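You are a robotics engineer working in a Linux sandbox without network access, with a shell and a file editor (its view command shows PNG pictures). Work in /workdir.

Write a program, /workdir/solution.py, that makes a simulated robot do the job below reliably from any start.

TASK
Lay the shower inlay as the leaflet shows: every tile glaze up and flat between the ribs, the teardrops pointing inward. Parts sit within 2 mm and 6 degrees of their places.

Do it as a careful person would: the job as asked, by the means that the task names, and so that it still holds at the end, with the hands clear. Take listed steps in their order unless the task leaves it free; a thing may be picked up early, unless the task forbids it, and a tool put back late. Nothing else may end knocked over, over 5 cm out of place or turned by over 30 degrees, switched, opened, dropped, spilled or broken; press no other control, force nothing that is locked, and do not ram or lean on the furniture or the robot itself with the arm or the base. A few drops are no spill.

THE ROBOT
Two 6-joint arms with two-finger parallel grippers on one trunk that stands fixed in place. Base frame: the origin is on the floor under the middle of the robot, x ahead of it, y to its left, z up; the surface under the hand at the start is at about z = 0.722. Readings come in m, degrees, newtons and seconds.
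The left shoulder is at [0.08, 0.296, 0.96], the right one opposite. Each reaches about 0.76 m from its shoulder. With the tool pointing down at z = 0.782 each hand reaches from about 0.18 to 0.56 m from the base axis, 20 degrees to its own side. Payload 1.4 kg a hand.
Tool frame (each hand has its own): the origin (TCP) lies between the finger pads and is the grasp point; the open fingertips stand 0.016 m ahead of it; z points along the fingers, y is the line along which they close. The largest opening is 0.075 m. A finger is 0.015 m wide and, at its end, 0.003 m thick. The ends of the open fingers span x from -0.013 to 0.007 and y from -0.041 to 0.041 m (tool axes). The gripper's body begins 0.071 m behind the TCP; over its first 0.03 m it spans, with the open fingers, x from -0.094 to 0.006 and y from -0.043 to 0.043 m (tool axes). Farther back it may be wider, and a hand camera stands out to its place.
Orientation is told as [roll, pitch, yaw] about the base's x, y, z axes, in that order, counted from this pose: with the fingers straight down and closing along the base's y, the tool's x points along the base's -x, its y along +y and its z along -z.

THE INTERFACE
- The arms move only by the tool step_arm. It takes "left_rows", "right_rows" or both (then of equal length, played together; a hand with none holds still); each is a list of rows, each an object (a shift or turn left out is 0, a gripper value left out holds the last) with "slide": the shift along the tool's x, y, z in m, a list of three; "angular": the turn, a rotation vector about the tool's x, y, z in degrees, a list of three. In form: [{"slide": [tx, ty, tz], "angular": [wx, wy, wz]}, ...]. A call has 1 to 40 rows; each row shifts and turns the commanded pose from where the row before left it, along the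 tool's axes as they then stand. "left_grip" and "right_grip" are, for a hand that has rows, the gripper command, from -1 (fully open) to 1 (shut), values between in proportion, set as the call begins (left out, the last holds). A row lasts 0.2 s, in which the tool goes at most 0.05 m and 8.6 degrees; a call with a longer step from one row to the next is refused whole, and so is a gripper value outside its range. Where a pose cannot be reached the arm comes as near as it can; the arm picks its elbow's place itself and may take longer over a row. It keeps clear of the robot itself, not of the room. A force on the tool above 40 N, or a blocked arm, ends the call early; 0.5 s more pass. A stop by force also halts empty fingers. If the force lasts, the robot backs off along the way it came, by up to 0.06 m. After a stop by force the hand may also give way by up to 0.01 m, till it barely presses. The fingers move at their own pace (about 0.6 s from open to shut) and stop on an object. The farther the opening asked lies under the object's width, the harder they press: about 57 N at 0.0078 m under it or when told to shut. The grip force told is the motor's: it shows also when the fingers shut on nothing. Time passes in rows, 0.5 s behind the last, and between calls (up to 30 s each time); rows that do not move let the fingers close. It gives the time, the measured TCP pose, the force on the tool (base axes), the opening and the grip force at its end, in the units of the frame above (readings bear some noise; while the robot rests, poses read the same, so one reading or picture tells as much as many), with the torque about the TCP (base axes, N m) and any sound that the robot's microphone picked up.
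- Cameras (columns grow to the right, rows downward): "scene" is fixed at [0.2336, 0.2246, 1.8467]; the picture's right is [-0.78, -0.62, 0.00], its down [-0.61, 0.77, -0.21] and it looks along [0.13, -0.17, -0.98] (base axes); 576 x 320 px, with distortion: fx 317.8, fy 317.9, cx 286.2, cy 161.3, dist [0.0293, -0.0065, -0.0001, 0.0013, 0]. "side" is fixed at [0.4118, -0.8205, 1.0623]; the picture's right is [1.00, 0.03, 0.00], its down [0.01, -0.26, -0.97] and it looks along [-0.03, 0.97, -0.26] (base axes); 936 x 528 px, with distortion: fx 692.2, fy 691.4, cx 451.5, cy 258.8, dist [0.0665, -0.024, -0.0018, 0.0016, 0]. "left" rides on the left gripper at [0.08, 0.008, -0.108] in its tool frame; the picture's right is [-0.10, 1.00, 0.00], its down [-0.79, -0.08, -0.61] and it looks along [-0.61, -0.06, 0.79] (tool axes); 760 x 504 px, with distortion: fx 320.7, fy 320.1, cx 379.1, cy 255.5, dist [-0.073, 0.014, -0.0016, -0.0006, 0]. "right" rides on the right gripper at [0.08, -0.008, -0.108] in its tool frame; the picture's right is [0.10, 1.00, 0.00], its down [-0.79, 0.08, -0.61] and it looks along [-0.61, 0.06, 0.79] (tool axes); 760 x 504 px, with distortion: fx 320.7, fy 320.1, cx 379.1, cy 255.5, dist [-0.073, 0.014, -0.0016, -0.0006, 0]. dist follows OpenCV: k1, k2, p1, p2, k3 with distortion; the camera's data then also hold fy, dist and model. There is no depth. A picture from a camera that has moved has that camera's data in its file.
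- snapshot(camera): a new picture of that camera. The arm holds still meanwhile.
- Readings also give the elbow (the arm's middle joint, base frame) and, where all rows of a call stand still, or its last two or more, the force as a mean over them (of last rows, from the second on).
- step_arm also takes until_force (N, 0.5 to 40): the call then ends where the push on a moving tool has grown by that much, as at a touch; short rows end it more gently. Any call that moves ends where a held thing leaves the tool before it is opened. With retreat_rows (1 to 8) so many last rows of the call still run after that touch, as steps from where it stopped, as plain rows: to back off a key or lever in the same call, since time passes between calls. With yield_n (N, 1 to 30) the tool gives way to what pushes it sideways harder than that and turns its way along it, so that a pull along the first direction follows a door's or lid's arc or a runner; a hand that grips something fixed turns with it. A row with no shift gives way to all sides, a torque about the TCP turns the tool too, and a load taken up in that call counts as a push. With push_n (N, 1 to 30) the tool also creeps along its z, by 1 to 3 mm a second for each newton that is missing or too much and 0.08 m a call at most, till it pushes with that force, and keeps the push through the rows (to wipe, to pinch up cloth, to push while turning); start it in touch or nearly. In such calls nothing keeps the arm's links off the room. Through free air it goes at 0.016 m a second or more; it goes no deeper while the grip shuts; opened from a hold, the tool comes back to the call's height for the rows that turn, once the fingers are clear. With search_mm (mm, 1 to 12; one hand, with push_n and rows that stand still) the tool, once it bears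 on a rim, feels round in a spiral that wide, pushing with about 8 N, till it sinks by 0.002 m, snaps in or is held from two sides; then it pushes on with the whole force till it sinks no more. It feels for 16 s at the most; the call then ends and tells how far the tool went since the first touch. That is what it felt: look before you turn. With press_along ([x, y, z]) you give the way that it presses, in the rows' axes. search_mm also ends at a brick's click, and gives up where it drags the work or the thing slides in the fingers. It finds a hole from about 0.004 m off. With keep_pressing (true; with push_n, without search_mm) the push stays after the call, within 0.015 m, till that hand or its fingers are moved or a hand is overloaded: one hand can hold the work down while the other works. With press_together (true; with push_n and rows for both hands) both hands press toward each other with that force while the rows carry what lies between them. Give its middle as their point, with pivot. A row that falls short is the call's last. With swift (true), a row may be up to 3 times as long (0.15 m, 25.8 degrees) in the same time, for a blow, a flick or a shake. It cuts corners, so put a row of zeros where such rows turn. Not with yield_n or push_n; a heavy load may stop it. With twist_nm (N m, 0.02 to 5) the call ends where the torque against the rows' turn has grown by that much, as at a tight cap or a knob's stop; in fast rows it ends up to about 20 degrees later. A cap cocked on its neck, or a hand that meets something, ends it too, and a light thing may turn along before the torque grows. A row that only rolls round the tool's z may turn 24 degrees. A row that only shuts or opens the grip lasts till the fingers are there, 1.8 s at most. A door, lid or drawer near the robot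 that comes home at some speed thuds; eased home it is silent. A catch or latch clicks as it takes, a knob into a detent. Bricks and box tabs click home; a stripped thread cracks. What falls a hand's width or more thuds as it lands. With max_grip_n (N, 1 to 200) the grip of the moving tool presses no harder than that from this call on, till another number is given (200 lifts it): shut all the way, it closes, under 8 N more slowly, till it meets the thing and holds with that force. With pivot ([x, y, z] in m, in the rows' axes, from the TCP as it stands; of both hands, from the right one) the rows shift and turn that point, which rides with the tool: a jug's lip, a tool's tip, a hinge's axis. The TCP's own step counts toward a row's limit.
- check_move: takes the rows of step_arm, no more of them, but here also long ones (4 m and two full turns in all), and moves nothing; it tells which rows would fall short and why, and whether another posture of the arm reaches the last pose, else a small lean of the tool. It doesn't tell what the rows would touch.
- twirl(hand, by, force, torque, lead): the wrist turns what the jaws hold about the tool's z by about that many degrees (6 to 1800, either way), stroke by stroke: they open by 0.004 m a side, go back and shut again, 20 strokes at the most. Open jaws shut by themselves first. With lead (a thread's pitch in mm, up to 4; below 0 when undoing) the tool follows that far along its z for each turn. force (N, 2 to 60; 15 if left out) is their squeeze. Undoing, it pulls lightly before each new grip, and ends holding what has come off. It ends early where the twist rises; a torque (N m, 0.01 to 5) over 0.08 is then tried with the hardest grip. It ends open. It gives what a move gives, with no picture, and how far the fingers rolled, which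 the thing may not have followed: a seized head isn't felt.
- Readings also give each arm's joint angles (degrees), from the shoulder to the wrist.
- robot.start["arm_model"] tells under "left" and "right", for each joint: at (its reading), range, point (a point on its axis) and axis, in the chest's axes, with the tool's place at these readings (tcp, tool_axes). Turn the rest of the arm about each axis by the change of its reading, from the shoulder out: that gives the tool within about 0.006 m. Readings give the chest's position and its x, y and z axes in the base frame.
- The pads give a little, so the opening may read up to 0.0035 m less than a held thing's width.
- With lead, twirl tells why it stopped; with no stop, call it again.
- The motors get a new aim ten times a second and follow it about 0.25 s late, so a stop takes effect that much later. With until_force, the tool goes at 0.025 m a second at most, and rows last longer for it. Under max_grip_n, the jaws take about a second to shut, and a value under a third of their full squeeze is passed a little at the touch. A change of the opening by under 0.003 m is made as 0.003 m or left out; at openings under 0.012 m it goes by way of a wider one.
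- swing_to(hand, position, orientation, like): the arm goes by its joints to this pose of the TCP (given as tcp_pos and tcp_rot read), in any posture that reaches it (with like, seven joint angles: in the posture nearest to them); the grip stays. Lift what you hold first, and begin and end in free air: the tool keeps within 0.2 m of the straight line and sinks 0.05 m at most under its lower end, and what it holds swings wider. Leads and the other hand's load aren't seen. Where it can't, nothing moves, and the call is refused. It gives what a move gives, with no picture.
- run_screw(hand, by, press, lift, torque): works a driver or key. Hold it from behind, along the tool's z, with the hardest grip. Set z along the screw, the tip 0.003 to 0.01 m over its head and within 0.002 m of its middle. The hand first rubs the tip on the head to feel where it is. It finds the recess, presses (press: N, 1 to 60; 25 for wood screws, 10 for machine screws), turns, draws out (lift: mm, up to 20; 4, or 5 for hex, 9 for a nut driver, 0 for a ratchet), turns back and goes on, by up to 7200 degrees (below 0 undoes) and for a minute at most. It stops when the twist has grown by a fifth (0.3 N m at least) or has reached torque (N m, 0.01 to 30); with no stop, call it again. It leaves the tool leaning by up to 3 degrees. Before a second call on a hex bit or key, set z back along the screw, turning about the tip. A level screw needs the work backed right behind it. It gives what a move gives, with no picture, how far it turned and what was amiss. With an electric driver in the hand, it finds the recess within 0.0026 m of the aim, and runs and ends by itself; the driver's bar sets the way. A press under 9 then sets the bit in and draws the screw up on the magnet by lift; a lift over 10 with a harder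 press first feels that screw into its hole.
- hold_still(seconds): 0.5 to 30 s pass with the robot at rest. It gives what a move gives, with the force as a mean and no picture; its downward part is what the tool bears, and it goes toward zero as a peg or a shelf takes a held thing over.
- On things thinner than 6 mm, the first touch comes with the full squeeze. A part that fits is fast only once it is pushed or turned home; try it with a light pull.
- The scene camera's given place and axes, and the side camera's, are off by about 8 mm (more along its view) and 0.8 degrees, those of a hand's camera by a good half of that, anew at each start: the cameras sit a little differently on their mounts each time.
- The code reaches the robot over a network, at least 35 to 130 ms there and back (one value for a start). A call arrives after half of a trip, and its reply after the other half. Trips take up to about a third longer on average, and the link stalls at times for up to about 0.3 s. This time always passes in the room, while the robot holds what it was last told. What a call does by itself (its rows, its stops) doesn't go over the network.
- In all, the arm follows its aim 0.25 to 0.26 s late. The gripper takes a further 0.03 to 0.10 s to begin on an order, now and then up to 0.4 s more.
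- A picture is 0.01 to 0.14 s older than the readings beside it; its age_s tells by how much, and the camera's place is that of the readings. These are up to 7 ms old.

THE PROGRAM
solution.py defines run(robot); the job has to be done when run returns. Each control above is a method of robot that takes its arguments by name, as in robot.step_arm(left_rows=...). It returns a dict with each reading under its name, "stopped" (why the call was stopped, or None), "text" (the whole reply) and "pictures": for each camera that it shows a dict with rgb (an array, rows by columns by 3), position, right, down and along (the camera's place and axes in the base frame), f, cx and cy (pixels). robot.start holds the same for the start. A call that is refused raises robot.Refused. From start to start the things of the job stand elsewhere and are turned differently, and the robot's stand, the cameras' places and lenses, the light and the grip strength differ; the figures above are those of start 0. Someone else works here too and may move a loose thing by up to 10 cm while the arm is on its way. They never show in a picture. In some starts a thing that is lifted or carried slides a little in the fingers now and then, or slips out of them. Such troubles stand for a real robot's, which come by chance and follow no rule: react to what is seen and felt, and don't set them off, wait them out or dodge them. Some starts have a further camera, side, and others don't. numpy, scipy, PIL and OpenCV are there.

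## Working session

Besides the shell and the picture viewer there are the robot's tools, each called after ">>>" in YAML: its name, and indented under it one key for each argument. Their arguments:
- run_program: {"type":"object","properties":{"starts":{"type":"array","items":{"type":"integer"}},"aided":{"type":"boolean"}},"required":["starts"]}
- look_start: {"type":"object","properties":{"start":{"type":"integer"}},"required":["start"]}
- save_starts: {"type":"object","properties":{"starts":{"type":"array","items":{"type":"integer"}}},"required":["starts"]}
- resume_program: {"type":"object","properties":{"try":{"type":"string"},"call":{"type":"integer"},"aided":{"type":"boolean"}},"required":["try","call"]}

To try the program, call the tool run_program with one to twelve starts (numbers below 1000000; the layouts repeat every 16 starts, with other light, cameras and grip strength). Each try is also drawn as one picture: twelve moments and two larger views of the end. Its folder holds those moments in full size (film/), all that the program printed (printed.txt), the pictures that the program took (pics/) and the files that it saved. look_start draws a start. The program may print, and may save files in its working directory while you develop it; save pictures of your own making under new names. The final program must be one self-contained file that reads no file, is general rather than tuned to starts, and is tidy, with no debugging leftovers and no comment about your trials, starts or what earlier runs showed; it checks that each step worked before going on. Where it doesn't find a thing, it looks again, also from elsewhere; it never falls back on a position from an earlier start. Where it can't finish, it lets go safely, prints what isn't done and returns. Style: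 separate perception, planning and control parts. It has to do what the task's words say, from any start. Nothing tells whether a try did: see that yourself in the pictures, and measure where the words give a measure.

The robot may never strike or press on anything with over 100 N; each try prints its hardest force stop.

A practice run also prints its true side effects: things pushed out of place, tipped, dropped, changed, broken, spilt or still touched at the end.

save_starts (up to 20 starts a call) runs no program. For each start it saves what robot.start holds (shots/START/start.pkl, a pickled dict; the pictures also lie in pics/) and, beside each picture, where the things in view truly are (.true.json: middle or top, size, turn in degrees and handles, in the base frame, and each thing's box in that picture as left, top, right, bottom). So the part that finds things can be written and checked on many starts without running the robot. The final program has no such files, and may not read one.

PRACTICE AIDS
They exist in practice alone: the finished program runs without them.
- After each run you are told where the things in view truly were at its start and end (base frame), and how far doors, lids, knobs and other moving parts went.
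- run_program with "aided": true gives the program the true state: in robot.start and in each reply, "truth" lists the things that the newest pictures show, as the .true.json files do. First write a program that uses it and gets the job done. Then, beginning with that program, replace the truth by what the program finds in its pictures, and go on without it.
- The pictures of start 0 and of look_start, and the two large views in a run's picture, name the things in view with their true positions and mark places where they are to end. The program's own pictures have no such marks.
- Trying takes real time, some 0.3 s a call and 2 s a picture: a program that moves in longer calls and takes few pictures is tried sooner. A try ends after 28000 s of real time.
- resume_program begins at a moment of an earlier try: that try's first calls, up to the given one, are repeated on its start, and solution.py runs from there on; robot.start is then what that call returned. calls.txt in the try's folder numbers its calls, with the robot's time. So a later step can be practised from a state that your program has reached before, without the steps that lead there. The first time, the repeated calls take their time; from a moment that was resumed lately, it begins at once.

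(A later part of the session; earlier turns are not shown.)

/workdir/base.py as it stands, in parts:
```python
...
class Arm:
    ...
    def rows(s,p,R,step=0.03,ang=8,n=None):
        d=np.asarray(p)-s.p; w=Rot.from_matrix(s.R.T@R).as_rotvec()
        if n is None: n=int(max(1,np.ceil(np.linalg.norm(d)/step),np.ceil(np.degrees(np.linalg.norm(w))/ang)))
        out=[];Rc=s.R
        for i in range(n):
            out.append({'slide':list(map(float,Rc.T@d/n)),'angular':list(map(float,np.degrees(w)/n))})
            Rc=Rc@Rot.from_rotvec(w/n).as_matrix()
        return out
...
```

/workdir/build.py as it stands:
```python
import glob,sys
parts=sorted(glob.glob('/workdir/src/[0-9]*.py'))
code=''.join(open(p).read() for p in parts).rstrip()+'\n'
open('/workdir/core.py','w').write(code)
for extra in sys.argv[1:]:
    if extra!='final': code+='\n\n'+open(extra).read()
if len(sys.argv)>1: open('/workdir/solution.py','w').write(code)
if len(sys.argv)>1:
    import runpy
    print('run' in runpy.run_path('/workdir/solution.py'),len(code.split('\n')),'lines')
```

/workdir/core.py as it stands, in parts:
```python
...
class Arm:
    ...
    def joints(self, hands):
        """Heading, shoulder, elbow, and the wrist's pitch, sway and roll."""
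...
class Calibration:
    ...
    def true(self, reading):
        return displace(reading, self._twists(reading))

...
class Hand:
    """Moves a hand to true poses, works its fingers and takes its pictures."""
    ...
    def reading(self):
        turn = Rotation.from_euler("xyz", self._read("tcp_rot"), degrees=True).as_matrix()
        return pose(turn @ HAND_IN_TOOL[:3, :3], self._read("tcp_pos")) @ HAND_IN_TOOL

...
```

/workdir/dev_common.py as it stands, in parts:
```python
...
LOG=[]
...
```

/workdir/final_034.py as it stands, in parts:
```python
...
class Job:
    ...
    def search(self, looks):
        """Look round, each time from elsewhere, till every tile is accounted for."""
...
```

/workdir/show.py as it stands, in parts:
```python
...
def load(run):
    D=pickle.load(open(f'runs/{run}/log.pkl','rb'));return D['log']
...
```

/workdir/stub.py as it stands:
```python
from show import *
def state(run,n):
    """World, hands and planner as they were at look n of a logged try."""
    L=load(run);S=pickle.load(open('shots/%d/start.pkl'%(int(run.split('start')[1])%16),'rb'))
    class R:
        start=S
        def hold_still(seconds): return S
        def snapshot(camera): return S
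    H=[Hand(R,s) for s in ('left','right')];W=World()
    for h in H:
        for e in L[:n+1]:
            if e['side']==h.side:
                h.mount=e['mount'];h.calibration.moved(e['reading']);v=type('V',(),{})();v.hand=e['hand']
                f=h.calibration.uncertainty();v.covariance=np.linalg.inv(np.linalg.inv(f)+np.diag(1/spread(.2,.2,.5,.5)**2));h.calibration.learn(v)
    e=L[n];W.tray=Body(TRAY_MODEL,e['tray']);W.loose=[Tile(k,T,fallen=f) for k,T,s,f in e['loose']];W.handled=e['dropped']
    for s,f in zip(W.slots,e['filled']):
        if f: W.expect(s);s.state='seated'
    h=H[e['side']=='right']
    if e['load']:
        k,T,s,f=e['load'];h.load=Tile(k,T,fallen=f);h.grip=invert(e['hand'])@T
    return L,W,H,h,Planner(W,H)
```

View /workdir/runs/038_start182/film.png

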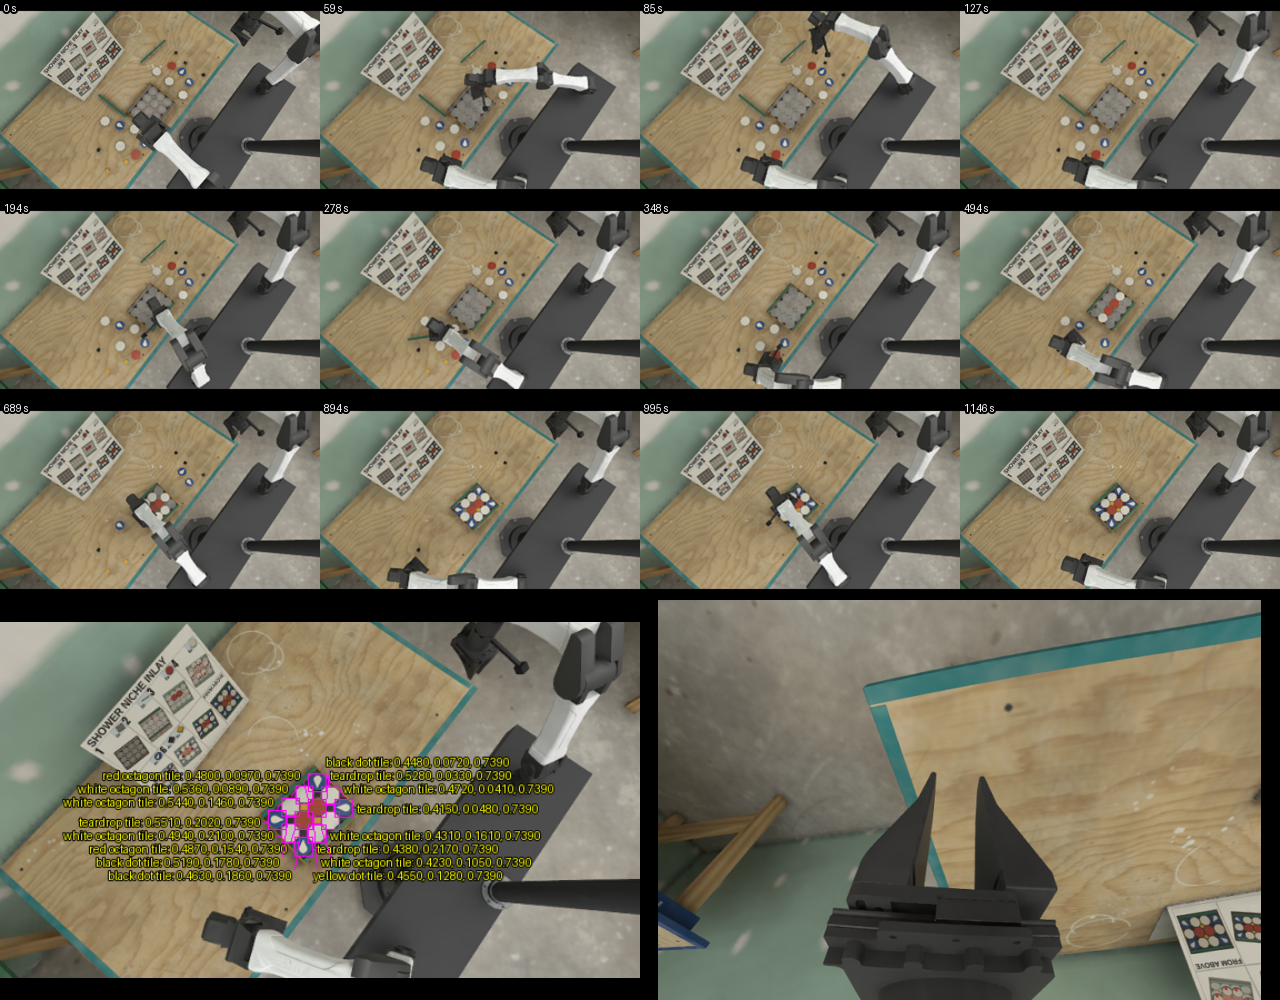

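```bash
cd /workdir && cat > dev_rows.py <<'E'
ROWS=[]
_play2=Hand._play
def play2(self,aims,**o):
    ROWS.append(dict(n=len(LOG),side=self.side,aim=self.aim,aims=np.array(aims),true=np.array([self.calibration.true(a) for a in aims]),load=self.load and self.load.kind))
    ok=_play2(self,aims,**o);ROWS[-1].update(t=self.reply['t'],text=self.reply['text'],reading=self.reading());return ok
Hand._play=play2
_save=save
def save(robot):
    _save(robot);pickle.dump(ROWS,open('rows.pkl','wb'))
E
python build.py dev_common.py dev_rows.py
```

```text
True 2815 lines
```

>>> run_program:
  starts: [182,207]

```text
start 182: the program ran to its end; ended at 1077 s after 684 calls; force stops 1, the hardest at 40 N; side effects: none; picture: runs/044_start182/film.png
truly, at the start (base frame, m): teardrop tile middle [0.413, -0.135, 0.727], turned 167.0 degrees; white octagon tile middle [0.621, -0.064, 0.727], turned -86.0 degrees; white octagon tile middle [0.501, 0.435, 0.727], turned -98.0 degrees; teardrop tile middle [0.397, 0.332, 0.727], turned -53.0 degrees; white octagon tile middle [0.395, -0.043, 0.727], turned -100.0 degrees; red octagon tile middle [0.569, -0.155, 0.727], turned -100.0 degrees; red octagon tile middle [0.396, 0.417, 0.727], turned -79.0 degrees; white octagon tile middle [0.518, -0.062, 0.727], turned -106.0 degrees; teardrop tile middle [0.581, 0.345, 0.727], turned -172.0 degrees; white octagon tile middle [0.498, 0.307, 0.727], turned -94.0 degrees; white octagon tile middle [0.669, 0.38, 0.727], turned -80.0 degrees; teardrop tile middle [0.491, -0.165, 0.727], turned -96.0 degrees; black dot tile middle [0.512, -0.226, 0.727], turned -79.0 degrees; yellow dot tile middle [0.416, 0.481, 0.727], turned -89.0 degrees; black dot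 tile middle [0.371, -0.232, 0.727], turned -120.0 degrees; black dot tile middle [0.585, 0.531, 0.727], turned -81.0 degrees
truly, at the end (base frame, m): teardrop tile middle [0.557, 0.053, 0.739], turned 135.0 degrees; white octagon tile middle [0.499, 0.053, 0.739], turned -90.0 degrees; white octagon tile middle [0.557, 0.167, 0.739], turned -89.0 degrees; teardrop tile middle [0.443, 0.225, 0.739], turned -45.0 degrees; white octagon tile middle [0.444, 0.168, 0.739], turned -91.0 degrees; red octagon tile middle [0.5, 0.11, 0.739], turned -91.0 degrees; red octagon tile middle [0.501, 0.167, 0.739], turned -92.0 degrees; white octagon tile middle [0.443, 0.11, 0.739], turned -91.0 degrees; teardrop tile middle [0.558, 0.223, 0.739], turned -135.0 degrees; white octagon tile middle [0.501, 0.224, 0.739], turned -91.0 degrees; white octagon tile middle [0.557, 0.109, 0.739], turned -91.0 degrees; teardrop tile middle [0.443, 0.053, 0.739], turned 44.0 degrees; black dot tile middle [0.472, 0.081, 0.739], turned -46.0 degrees; yellow dot tile middle [0.472, 0.138, 0.739], turned -45.0 degrees; black dot tile middle [0.472, 0.196, 0.739], turned -47.0 degrees; black dot tile middle [0.529, 0.195, 0.739], turned -46.0 degrees
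The inlay is laid.

start 207: the program ran to its end; ended at 1292 s after 781 calls; force stops 0; side effects: none; picture: runs/044_start207/film.png
truly, at the start (base frame, m): teardrop tile middle [0.413, -0.258, 0.727], turned 180.0 degrees; white octagon tile middle [0.578, -0.155, 0.727], turned -91.0 degrees; white octagon tile middle [0.479, 0.32, 0.727], turned -174.0 degrees; teardrop tile middle [0.399, 0.208, 0.727], turned 98.0 degrees; white octagon tile middle [0.388, -0.151, 0.727], turned 17.0 degrees; red octagon tile middle [0.64, -0.246, 0.727], turned -169.0 degrees; red octagon tile middle [0.403, 0.301, 0.727], turned -92.0 degrees; white octagon tile middle [0.475, -0.138, 0.727], turned -72.0 degrees; teardrop tile middle [0.696, 0.11, 0.727], turned -144.0 degrees; white octagon tile middle [0.583, 0.217, 0.727], turned -122.0 degrees; white octagon tile middle [0.589, 0.323, 0.727], turned -97.0 degrees; teardrop tile middle [0.498, -0.246, 0.727], turned -103.0 degrees; black dot tile middle [0.521, -0.342, 0.727], turned -87.0 degrees; yellow dot tile middle [0.381, 0.364, 0.727], turned 104.0 degrees; black dot tile middle [0.395, -0.37, 0.727], turned -83.0 degrees; black dot tile middle [0.545, 0.407, 0.727], turned -23.0 degrees
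truly, at the end (base frame, m): teardrop tile middle [0.557, -0.046, 0.739], turned 135.0 degrees; white octagon tile middle [0.557, 0.012, 0.739], turned -90.0 degrees; white octagon tile middle [0.443, 0.069, 0.739], turned -180.0 degrees; teardrop tile middle [0.443, 0.126, 0.739], turned -44.0 degrees; white octagon tile middle [0.443, 0.012, 0.739], turned 0.0 degrees; red octagon tile middle [0.501, 0.011, 0.739], turned -135.0 degrees; red octagon tile middle [0.5, 0.069, 0.739], turned -91.0 degrees; white octagon tile middle [0.5, -0.045, 0.739], turned -45.0 degrees; teardrop tile middle [0.557, 0.126, 0.739], turned -136.0 degrees; white octagon tile middle [0.5, 0.125, 0.739], turned -135.0 degrees; white octagon tile middle [0.557, 0.068, 0.739], turned -89.0 degrees; teardrop tile middle [0.443, -0.046, 0.739], turned 45.0 degrees; black dot tile middle [0.472, -0.017, 0.739], turned -45.0 degrees; yellow dot tile middle [0.529, 0.04, 0.739], turned 135.0 degrees; black dot tile middle [0.528, -0.017, 0.739], turned -47.0 degrees; black dot tile middle [0.471, 0.097, 0.739], turned -46.0 degrees
The inlay is laid.
```

```bash
cd /workdir && grep -n "!!" -B8 -A6 runs/044_start182/log.txt | cut -c1-220; grep -n "TROUBLE\|TRAYMOVE" runs/044_start*/log.txt | cut -c1-150; grep -h "674\.\|PLAN take white" runs/044_start182/log.txt | cut -c1-200
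```

```text
121-    adjust [-1.65 -0.44 -0.26  0.15  0.12 -1.18] lag [-5.82  1.49 -2.99] F [-3.6 -0.5 -0.3]
122-  #49 r sure11 s7 d[ 0.1   0.06  0.33 -2.02  1.13  0.22] z20.9 e29 load 0.94/35 g[ 60.7    0.44 -37.26][-179.47   30.64    0.09] w13.5
123-  steer True z 5.0 err [ 0.82 -0.26 -0.35] [ 0.1  -0.68 -0.17]
124-    adjust [-0.    0.    0.   -0.02  0.04 -3.01] lag [-6.    1.44 -0.58] F [-0.7  1.4  0.7]
125-    adjust [-3.92 -0.05 -0.2   0.14  0.18 -2.82] lag [ 5.63 11.58 18.42] F [-5.  -2.2 11.7]
126-  #50 r sure11 s59 WAITED d[ -1.75   1.81   0.28 -13.18  -7.08 -14.55] z20.5 e18 load 0.92/32 g[ 60.7    0.44 -37.26][-179.47   30.64    0.09] w13.5
127-  steer False z 3.2 err [0.91 1.07 2.87] [-0.04 -1.16  0.65]
128-TROUBLE the tile did not come to its place
129:  !! play right stopped in row 8 (right hand): the force on the tool passed its limit at 40 N (the readings are from after the stop); the commanded pose is now the measured one [] [544.4   52.66 772.03] [-1.2 -1.3 -2
130-TROUBLE the right hand did not get there
131-  #51 r sure11 s9 d[0.12 0.16 0.41 0.78 0.73 0.1 ] z17.9 e31 load 0.97/35 g[ 61.84   0.23 -37.25][-179.7    30.38    0.12] w13.5
132-    adjust [ -0.     0.    -0.52  -4.06  -5.01 -15.51] lag [1.49 4.15 5.08] F [ 0.6  0.2 -0.7]
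133-  #52 r sure11 s2 d[ 0.1  -0.04  0.31 -0.69  0.95  0.45] z2.2 e35 load 0.78/35 g[ 61.84   0.23 -37.25][-179.7    30.38    0.12] w13.5
134-  steer True z -10.9 err [-0.89 -2.12  0.71] [ 0.16 -0.71 -0.69]
135-  #53 r sure11 s9 d[ 0.06  0.05  0.41 -0.58  1.46 -1.11] z42.6 e33 loose 19 missing 
runs/044_start182/log.txt:72:TROUBLE the tile is not where it was
runs/044_start182/log.txt:97:TROUBLE the tile did not come to its place
runs/044_start182/log.txt:128:TROUBLE the tile did not come to its place
runs/044_start182/log.txt:130:TROUBLE the right hand did not get there
runs/044_start182/log.txt:309:TROUBLE the tile did not come to its place
runs/044_start207/log.txt:236:TROUBLE the tile did not come to its place
runs/044_start207/log.txt:444:TROUBLE the left hand did not get there
PLAN take white left 0.46 [500.98 324.27 722.  ] [-4.73 -0.    0.  ] grasp [ 90. -10.   0.] [-0.  -5.6  5. ] 67.0 white tile at (0, 86) mm in the tray 0.3s t 417.4
PLAN take white left 0.60 [391.41 -24.98 722.  ] [33.45 -0.    0.  ] grasp [-0. -5.  0.] [-5.  0.  5.] 67.0 white tile at (-57, 28) mm in the tray 0.3s t 471.9
PLAN take white left 1.10 [509.02 451.36 722.  ] [-9.77 -0.    0.  ] grasp [-0. 15.  0.] [-1.8  0.   5. ] 67.0 white tile at (57, 28) mm in the tray 0.2s t 495.8
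PLAN take white right 1.41 [515.53 -44.13 722.  ] [28.24 -0.    0.  ] grasp [-0. 20.  0.] [-1.3  0.   5. ] 67.0 white tile at (-57, -28) mm in the tray 0.1s t 452.0
PLAN take white right 3.68 [618.79 -48.5  722.  ] [ 3.35 -0.    0.  ] grasp [45. 30.  0.] [-0.3 -0.3  5. ] 67.0 white tile at (0, -86) mm in the tray 0.1s t 572.9
PLAN take white left 4.22 [673.35 394.07 722.  ] [ 8.82 -0.    0.  ] grasp [-0. 40.  0.] [0.5 0.  5. ] 67.0 [420.88 426.06] 3.0s t 528.3
PLAN take white left 1.23 [422.77 426.47 722.  ] [ 0.22 -0.    0.  ] grasp [-45.  20.   0.] [-0.9  0.9  5. ] 67.0 white tile at (57, -28) mm in the tray 0.0s t 634.3
```

```bash
cd /workdir && awk '/#186 /,/#217 /' runs/038_start207/log.txt | cut -c1-175 | grep -v adjust; grep -n "did not get there" -B12 runs/044_start207/log.txt | cut -c1-260
```

```text
  #186 r sure11 s5 d[-0.19  0.04  0.09 -0.59  0.43 -0.45] z21.5 e36 load 0.97/91 g[ 0.08  0.   -5.17][89.91  0.11 19.44] w53.1
  #187 r sure11 s0 d[-0.13  0.02  0.06 -0.18 -0.27 -0.37] z23.8 e36 load 0.96/76 g[ 0.08  0.   -5.17][89.91  0.11 19.44] w53.1
  steer True z 6.5 err [-0.2  -0.58  0.04] [ 0.27  0.28 -0.81]
  #188 r sure11 s1 d[ 0.   -0.04  0.04 -0.48  0.36 -0.44] z59.0 e33
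CHECK blue tile at (57, -86) mm in the tray 11 filled 188 1 seated  +0.70/1.40 [0.99] [-1.01]
PLAN drag blue left 9.18 [700.59 106.76 722.  ] [-148.06   -0.      0.  ] spot [ -1.83 -11.46  11.74] att [ 73.99  -0.   -40.  ] way [-45.    77.94] None 1.3s t 666.7
  #189 l sure11 s7 d[-0.01 -0.33 -0.11  1.25  0.73  1.77] z59.9 e37 loose 7 missing 
  #190 l sure11 s4 d[ 0.06 -0.18 -0.13  0.82  0.48  0.24] z19.4 e37
  #191 l sure11 s4 d[-0.01 -0.16 -0.19  0.62 -0.64  0.4 ] z16.4 e37
  #192 l sure11 s2 d[-0.01 -0.11 -0.15  0.5  -0.99 -0.03] z15.4 e37
  #193 l sure11 s1 d[-0.09 -0.02 -0.01  0.43 -1.31  0.23] z45.5 e70 loose 7 missing 
PLAN drag blue left 7.88 [698.15 115.58 722.  ] [-147.71   -0.      0.  ] spot [ -1.91 -11.46  11.74] att [ 74.67  -0.   -40.  ] way [-45.    77.94] None 1.2s t 757.4
  #194 l sure11 s9 d[ 0.09 -0.25 -0.25  1.31  0.14  1.66] z59.2 e41 loose 7 missing 
  #195 l sure11 s10 d[ 0.09 -0.1  -0.24  0.24  1.19 -0.34] z17.2 e42
  #196 l sure11 s1 d[-0.03 -0.14 -0.14  0.76 -1.22  0.03] z17.9 e42
  #197 l sure11 s1 d[-0.12 -0.09 -0.05  0.74 -1.71  0.35] z16.9 e42
  #198 l sure11 s1 d[-0.1   0.06  0.06  0.02 -0.78 -0.29] z45.7 e71 loose 7 missing 
PLAN drag blue left 7.60 [690.53 136.96 722.  ] [-141.56   -0.      0.  ] spot [ -3.77 -11.45  11.35] att [ 91.33  -0.   -30.  ] way [-45.    77.94] None 1.2s t 778.5
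  #199 l sure11 s3 d[-0.06 -0.15 -0.08  0.77  0.66  0.31] z56.4 e27 loose 7 missing 
  #200 l sure11 s4 d[-0.06 -0.08 -0.01  1.11  0.6  -0.25] z20.3 e30
  #201 l sure11 s1 d[-0.13 -0.11 -0.04  1.02 -0.57 -0.04] z14.3 e31
  #202 l sure11 s1 d[-0.26  0.01 -0.07  0.85 -0.78  0.41] z44.4 e67 loose 6 missing {'blue'}
  #203 l sure11 s4 d[-0.03 -0.14  0.11  1.42  0.5   1.13] z107.2 e32 loose 7 missing 
PLAN take blue left 6.03 [684.64 149.23 722.  ] [-139.98   -0.      0.  ] grasp [135.  40.   0.] [-0.3  0.3  5. ] 67.0 [421.02 230.95] 4.7s t 804.0
  #204 l sure10 s1 d[ 0.14  0.11  0.11 -0.4   0.99 -0.79] z48.9 e17 loose 7 missing 
  #205 l sure10 s3 d[-0.01  0.04  0.22  0.29  0.96 -0.3 ] z18.3 e12
  #206 l sure10 s9 d[-0.08  0.18  0.29  0.47  0.44  0.3 ] z5.0 e15
  took 53.1 25.0 grip [-2.81  0.   -1.73] [-142.49   30.56  -26.95]
  #207 l sure11 s30 d[0.04 0.38 0.36 3.29 0.21 0.23] z15.0 e126 load 1.00/74 g[-0.24  0.09 -1.6 ][-142.2    30.11  -26.58] w53.1
  #208 l sure11 s6 d[ 0.07 -0.    0.17  1.15  0.55 -0.39] z2.5 e126 load 0.99/72 g[-0.24  0.09 -1.6 ][-142.2    30.11  -26.58] w53.1
  steer True z -10.9 err [-1.06  2.26 -0.39] [ 0.26 -0.08  0.03]
  #209 l sure11 s19 d[ 0.11  0.14  0.27  2.08  0.83 -0.37] z38.1 e125 loose 7 missing 
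PLAN take blue left 1.22 [427.27 230.13 722.  ] [-134.89   -0.      0.  ] grasp [90. 20.  0.] [-0.  -1.3  5. ] 67.0 blue tile at (57, 86) mm in the tray 0.0s t 836.7
  #210 l sure11 s42 WAITED d[ 0.23 -0.83 -0.36  4.69  1.79  0.37] z51.0 e102 loose 7 missing 
  #211 l sure11 s14 d[ 0.07 -0.55  0.06  2.6   1.04  0.37] z16.6 e103
  #212 l sure11 s3 d[ 0.12 -0.31 -0.16  0.44  0.65 -0.37] z4.9 e103
  took 53.1 26.6 grip [-0.87  0.   -5.03] [-90.     0.   -19.86]
  #213 l sure11 s86 WAITED d[ 0.21 -0.96 -0.71  4.72 -2.36  1.09] z43.6 e37 load 0.99/88 g[-0.68 -0.01 -4.69][-90.05  -0.15 -19.15] w53.1
  #214 l sure11 s79 WAITED d[ 0.07 -0.42 -0.64  3.45 -1.17  1.55] z34.7 e37 load 0.93/74 g[-0.68 -0.01 -4.69][-90.05  -0.15 -19.15] w53.1
TRAYMOVE [-3.68  2.16 -0.6 ] [ 1.33 -0.72  0.07]
TROUBLE the tray is not where it was
  #215 l sure11 s25 d[ 0.18 -0.24 -0.66  1.2   0.83 -0.29] z41.7 e42 load 0.99/88 g[-0.68 -0.01 -4.69][-90.05  -0.15 -19.15] w53.1
  #216 l sure11 s13 d[ 0.1  -0.13 -0.19  1.09  0.63 -0.15] z30.8 e43 load 0.83/88 g[-0.68 -0.01 -4.69][-90.05  -0.15 -19.15] w53.1
  steer True z 14.0 err [ 0.25  0.2  -0.27] [-0.17  0.11 -0.28]
  #217 l sure11 s10 d[ 0.06 -0.21 -0.21  0.49 -0.08 -0.06] z24.5 e44 load 0.82/88 g[-0.68 -0.01 -4.69][-90.05  -0.15 -19.15] w53.1
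432-    adjust [ -0.25   0.38   0.04 -56.57  81.17  -1.9 ] lag [-0.04  1.31 -5.65] F [ 1.2 -1.4 -1.7]
433-    adjust [-0.   -0.02  0.    0.06  0.08 12.12] lag [ 2.11  2.11 -5.57] F [ 0.6  0.1 -0.6]
434-  #198 l sure11 s1 d[ 0.11 -0.19  0.11  0.35  0.57 -0.27] z40.1 e72 loose 7 missing 
435-PLAN take blue left 7.02 [684.43 134.8  722.  ] [-157.1   -0.     0. ] grasp [135.  40.   0.] [-0.3  0.3  5. ] 67.0 [420.96 231.14] 4.6s t 815.6
436-  #199 l sure11 s7 d[ 0.11  0.09 -0.02 -2.09  1.51 -1.08] z45.5 e17 loose 7 missing 
437-  #200 l sure11 s15 d[ 0.27  0.23  0.01 -2.36  2.21 -1.51] z11.5 e16
438-    adjust [-0.41 -0.16  0.11  0.86 -3.33 -6.48] lag [ 0.06  1.71 -6.56] F [ 3.4 -0.6 -1.1]
439-  #201 l sure11 s24 d[ 0.21  0.29 -0.03 -2.76  1.78 -1.49] z1.8 e13
440-    adjust [-0.16 -0.52 -0.21  2.36 -0.71  3.23] lag [ 1.23  1.35 -5.2 ] F [ 1.3 -0.5 -0.7]
441-  #202 l sure11 s21 d[ 0.2   0.19  0.03 -2.17  1.41 -1.88] z5.7 e13
442-  took 52.8 25.1 grip [-8.11  0.   -4.98] [-142.93   31.52  -27.6 ]
443-  !! play left stopped in row 18 (left hand): the held thing left the tool; the commanded pose is now the measured one [] [648.8  152.21 757.46] [ 2.8 -1.3  0. ]
444:TROUBLE the left hand did not get there
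```

```bash
cd /workdir && cat > t_rows.py <<'E'
from stub import *
R=pickle.load(open(f'runs/{sys.argv[1]}/rows.pkl','rb'))
S=pickle.load(open('shots/0/start.pkl','rb'))
for r in R:
    if 'stopped in' in r['text']:
        A=Arm(S,r['side'])
        print(r['n'],r['t'],[l for l in r['text'].split('\n') if 'stopped' in l or 'angles' in l or 'row' in l])
        print('from',r['aim'][:3,3]/MM,A.joints(r['aim'])/DEG)
        for k,(a,t) in enumerate(zip(r['aims'][:22],r['true'])): print(k+1,(a[:3,3]/MM).round(),round((t[2,3]-TABLE)/MM),(A.joints(a)/DEG).round())
        print('read',r['reading'][:3,3]/MM,A.joints(r['reading'])/DEG)
E
python t_rows.py 044_start207;python t_rows.py 044_start182; sed -n 444,452p runs/044_start207/log.txt | cut -c1-200
```

```text
203 841.4 ['left_joint angles: [14.7, 62.6, 0.0, 62.3, 17.5, 91.4, -2.4]', 'right_joint angles: [-26.8, 25.7, 0.0, 86.8, 65.6, 89.2, -13.7]', 'stopped in row 18 (left hand): the held thing left the tool; the commanded pose is now the measured one']
from [688.14 134.15 726.85] [-14.83  83.01  14.41  31.22  -1.09  -4.66]
1 [689. 135. 732.] 17 [-15.  83.  14.  32.  -1.  -5.]
2 [690. 136. 744.] 30 [-15.  82.  13.  34.  -1.  -5.]
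3 [690. 136. 758.] 44 [-15.  81.  12.  36.  -1.  -5.]
4 [690. 136. 765.] 50 [-15.  80.  12.  37.  -1.  -5.]
5 [690. 136. 765.] 50 [-15.  80.  12.  36.  -1.  -5.]
6 [689. 136. 765.] 50 [-15.  79.  13.  36.  -1.  -5.]
7 [688. 136. 765.] 50 [-15.  79.  15.  35.  -1.  -5.]
8 [687. 137. 765.] 50 [-15.  78.  17.  34.  -1.  -5.]
9 [686. 137. 765.] 50 [-15.  77.  19.  33.  -1.  -4.]
10 [684. 138. 764.] 50 [-15.  76.  21.  32.  -1.  -4.]
11 [682. 139. 764.] 50 [-15.  74.  24.  30.  -1.  -4.]
12 [679. 140. 764.] 50 [-15.  73.  27.  29.  -0.  -4.]
13 [675. 141. 764.] 50 [-15.  71.  30.  27.  -0.  -4.]
14 [670. 143. 764.] 50 [-15.  69.  34.  25.   0.  -4.]
15 [665. 145. 764.] 50 [-15.  67.  38.  23.   0.  -3.]
16 [658. 147. 764.] 50 [-15.  65.  43.  21.   1.  -3.]
17 [651. 150. 764.] 50 [-15.  63.  47.  19.   1.  -2.]
18 [643. 153. 764.] 50 [-15.  60.  52.  17.   1.  -2.]
19 [633. 156. 763.] 50 [-15.  58.  56.  14.   2.  -1.]
20 [623. 159. 763.] 50 [-15.  56.  61.  12.   2.  -1.]
21 [612. 163. 763.] 50 [-15.  53.  66.  10.   3.  -0.]
22 [600. 167. 763.] 50 [-15.  51.  71.   7.   4.   1.]
read [648.8  152.21 757.46] [-14.69  62.66  48.5   17.48   1.36  -2.39]
51 261.5 ['left_joint angles: [-22.0, 19.5, 0.0, 97.0, 67.7, 91.9, -4.1]', 'right_joint angles: [32.2, 76.7, 0.0, 27.2, 54.2, 65.3, -53.7]', 'stopped in row 8 (right hand): the force on the tool passed its limit at 40 N (the readings are from after the stop); the commanded pose is now the measured one']
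from [602.39  84.75 776.62] [34.39 79.27 12.41 37.82 15.91 55.59]
1 [602.  84. 785.] 43 [34. 79. 11. 40. 16. 56.]
2 [599.  82. 800.] 58 [34. 77. 12. 41. 16. 55.]
3 [599.  82. 808.] 66 [34. 76. 12. 42. 16. 55.]
4 [594.  80. 808.] 66 [34. 76. 12. 43. 17. 55.]
5 [583.  75. 805.] 65 [33. 75. 12. 46. 20. 55.]
6 [569.  69. 803.] 64 [33. 75. 12. 50. 23. 54.]
7 [556.  65. 800.] 64 [32. 75. 12. 53. 26. 54.]
8 [551.  63. 799.] 63 [32. 75. 12. 54. 28. 53.]
9 [552.  63. 793.] 57 [32. 76. 12. 54. 28. 53.]
10 [553.  64. 782.] 46 [32. 77. 12. 52. 28. 53.]
11 [553.  64. 776.] 40 [32. 78. 12. 52. 28. 53.]
12 [553.  64. 776.] 40 [32. 78. 12. 52. 28. 53.]
13 [553.  64. 776.] 40 [32. 78. 12. 52. 28. 53.]
14 [553.  64. 776.] 40 [32. 78. 12. 52. 28. 53.]
15 [553.  64. 776.] 40 [32. 78. 12. 52. 28. 53.]
16 [553.  64. 776.] 40 [32. 78. 12. 52. 28. 53.]
17 [553.  64. 776.] 40 [32. 78. 12. 52. 28. 53.]
read [544.4   52.66 772.03] [32.21 76.75 13.27 54.28 24.65 53.73]
TROUBLE the left hand did not get there
  #203 l sure11 s2 d[ 0.15 -0.24  0.04  1.49  1.91  0.48] z112.1 e36 loose 7 missing 
PLAN take blue left 4.48 [641.4  149.07 722.  ] [-150.4   -0.     0. ] grasp [135.  35.  -0.] [-0.  0.  5.] 67.0 [480.96 231.14] 2.9s t 849.5
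  #204 l sure11 s5 d[-0.01 -0.17  0.01  0.2  -1.71  0.09] z50.6 e39 loose 7 missing 
  #205 l sure11 s3 d[ 0.06 -0.06  0.04  0.54 -0.17  0.06] z15.7 e41
    adjust [  0.12  -0.01  -0.12   0.86   0.37 -10.68] lag [-1.14  1.01  0.14] F [ 4.3 -2.5 -0.9]
  #206 l sure11 s5 d[ 0.12  0.1   0.13 -0.77 -0.45 -1.61] z3.5 e41
    adjust [-0.16 -0.25  0.02  0.6  -1.41  1.06] lag [0.21 0.69 0.79] F [-1.3  0.6 -0.1]
  #207 l sure11 s2 d[ 0.1  -0.13  0.19  0.16  1.09  0.13] z6.4 e40
```

```bash
cd /workdir && python build.py final && diff final_034.py solution.py; python - <<'E'
import ast,re
s=open('/workdir/solution.py').read();t=ast.parse(s)
names=[n.name for n in ast.walk(t) if isinstance(n,(ast.FunctionDef,ast.ClassDef))]
for n in ast.walk(t):
    if isinstance(n,(ast.Module,ast.ClassDef)):
        for b in n.body:
            if isinstance(b,ast.Assign):
                for g in b.targets: names+=[x.id for x in ast.walk(g) if isinstance(x,ast.Name)]
    if isinstance(n,(ast.Import,ast.ImportFrom)): names+=[a.asname or a.name for a in n.names]
print('used once:',[n for n in set(names) if len(re.findall(r'\b'+n+r'\b',s))<2])
print('long',[i+1 for i,l in enumerate(s.split('\n')) if len(l)>110],'lines',s.count('\n'))
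print([l.strip() for l in s.split('\n') if re.search(r'\bopen\(|pickle|truth|print\(|imwrite|\btrial|start \d|earlier run|TODO',l)])
E
```

```text
True 2705 lines
1260,1261c1260,1265
<     def reconsider(self):
<         """Note that a tile which is found nowhere may yet sit in a slot that it was brought to."""
---
>     def reconsider(self, slots):
>         """Doubt what is known, since no tile for these slots can be had.
> 
>         A tile that is found nowhere may sit in a slot that it was brought to, and one that
>         cannot be taken may have been seen wrongly; it has to be found anew.
>         """
1264a1269,1271
>         for tile in self.loose:
>             if tile is self.stray() or tile.kind in [slot.kind for slot in slots]:
>                 self.lose(tile)
1443c1450
<         """Whether a find is not a laid tile, the tape on the table's edge or a spot found empty before."""
---
>         """Whether a find is no laid tile, side of the tray, tape on the table's edge or spot found empty."""
1448c1455,1456
<         return not (behind[0] or on_edge or mirage)
---
>         gap = gap_between(tile.footprint(), carry_outline(self.tray.pose, TRAY_OUTLINE))
>         return not (behind[0] or on_edge or mirage or tile.on_table() and gap < -3 * MM)
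1745a1754,1755
> # Where the hand has to reach besides, as a strip is pushed along and a dot may turn in the fingers.
> SPARE_REACH = {"strip": [CORNER_PUSH], "octagon": [], "dot": pose(attitude(0.0, np.array([3, -3]) * DEG))}
1950c1960
<         self.whim = 0.0
---
>         self.whim, self.misses = 0.0, {hand: [] for hand in hands}
1973c1983,1984
<         for i, j in pairs:
---
>         spares = [(i, row.argmin()) for i, row in enumerate(costs) if i not in dict(pairs)]
>         for i, j in pairs + spares:
1983c1994,1997
<         """What it costs to work at each pose: infinite out of reach or too near an obstacle."""
---
>         """What it costs to work at each pose: infinite out of reach or too near an obstacle.
> 
>         Poses like one from which the hand has failed to lay a tile cost more.
>         """
1993a2008,2009
>             for miss in self.misses[hand]:
>                 cost += 1.5 * np.exp(-(((hands - miss) * [2.5, 2.5, 2.5, 20]) ** 2).sum((1, 2)))
2025,2026c2041,2042
<             if len(rolls) > 1:
<                 costs += strain(hand, hand.calibration.to_read(hands @ CORNER_PUSH))
---
>             for change in SPARE_REACH[shape] if in_tray else ():
>                 costs += strain(hand, hand.calibration.to_read(hands @ change))
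2576a2593
>                     self.planner.misses[hand].append(plan.goal @ plan.grasp)
2622c2639
<                 self.world.reconsider()
---
>                 self.world.reconsider(step)
used once: ['__str__']
long [] lines 2704
['def footprint(self):', 'if all(gap_between(tile.footprint(), other.footprint()) > -5 * MM for other in kept):', 'return gap_between(one.footprint(), other.footprint()) < -3 * MM', 'on_edge = tile.shape == "strip" and tile.footprint()[:, 0].max() < self.tray.pose[0, 3] - 0.12', 'gap = gap_between(tile.footprint(), carry_outline(self.tray.pose, TRAY_OUTLINE))', '+ [(tile.footprint(), tile.top()) for tile in self.loose + self.laid() if tile is not but])', 'outline = there.footprint()', 'if away_from is None or gap_between(there.footprint(), away_from.footprint()) > 0.08)', 'for tile in sorted(others, key=lambda tile: gap_between(tile.footprint(), stuck.footprint()))[:4]:', 'others = [(other, min(gap_between(tile.footprint(), other), 6 * MM))', 'start, ends = tile.footprint(), []', 'outline = tile.footprint()', 'print(f"Not done: {slot} ({slot.state}).")', 'print("The inlay is laid.")', 'print(f"Stopped: {trouble}.")']
```

```bash
cd /workdir && cp solution.py final_045.py && md5sum solution.py
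```

```text
c497347c720f0ddb61ab83e323061406  solution.py
```

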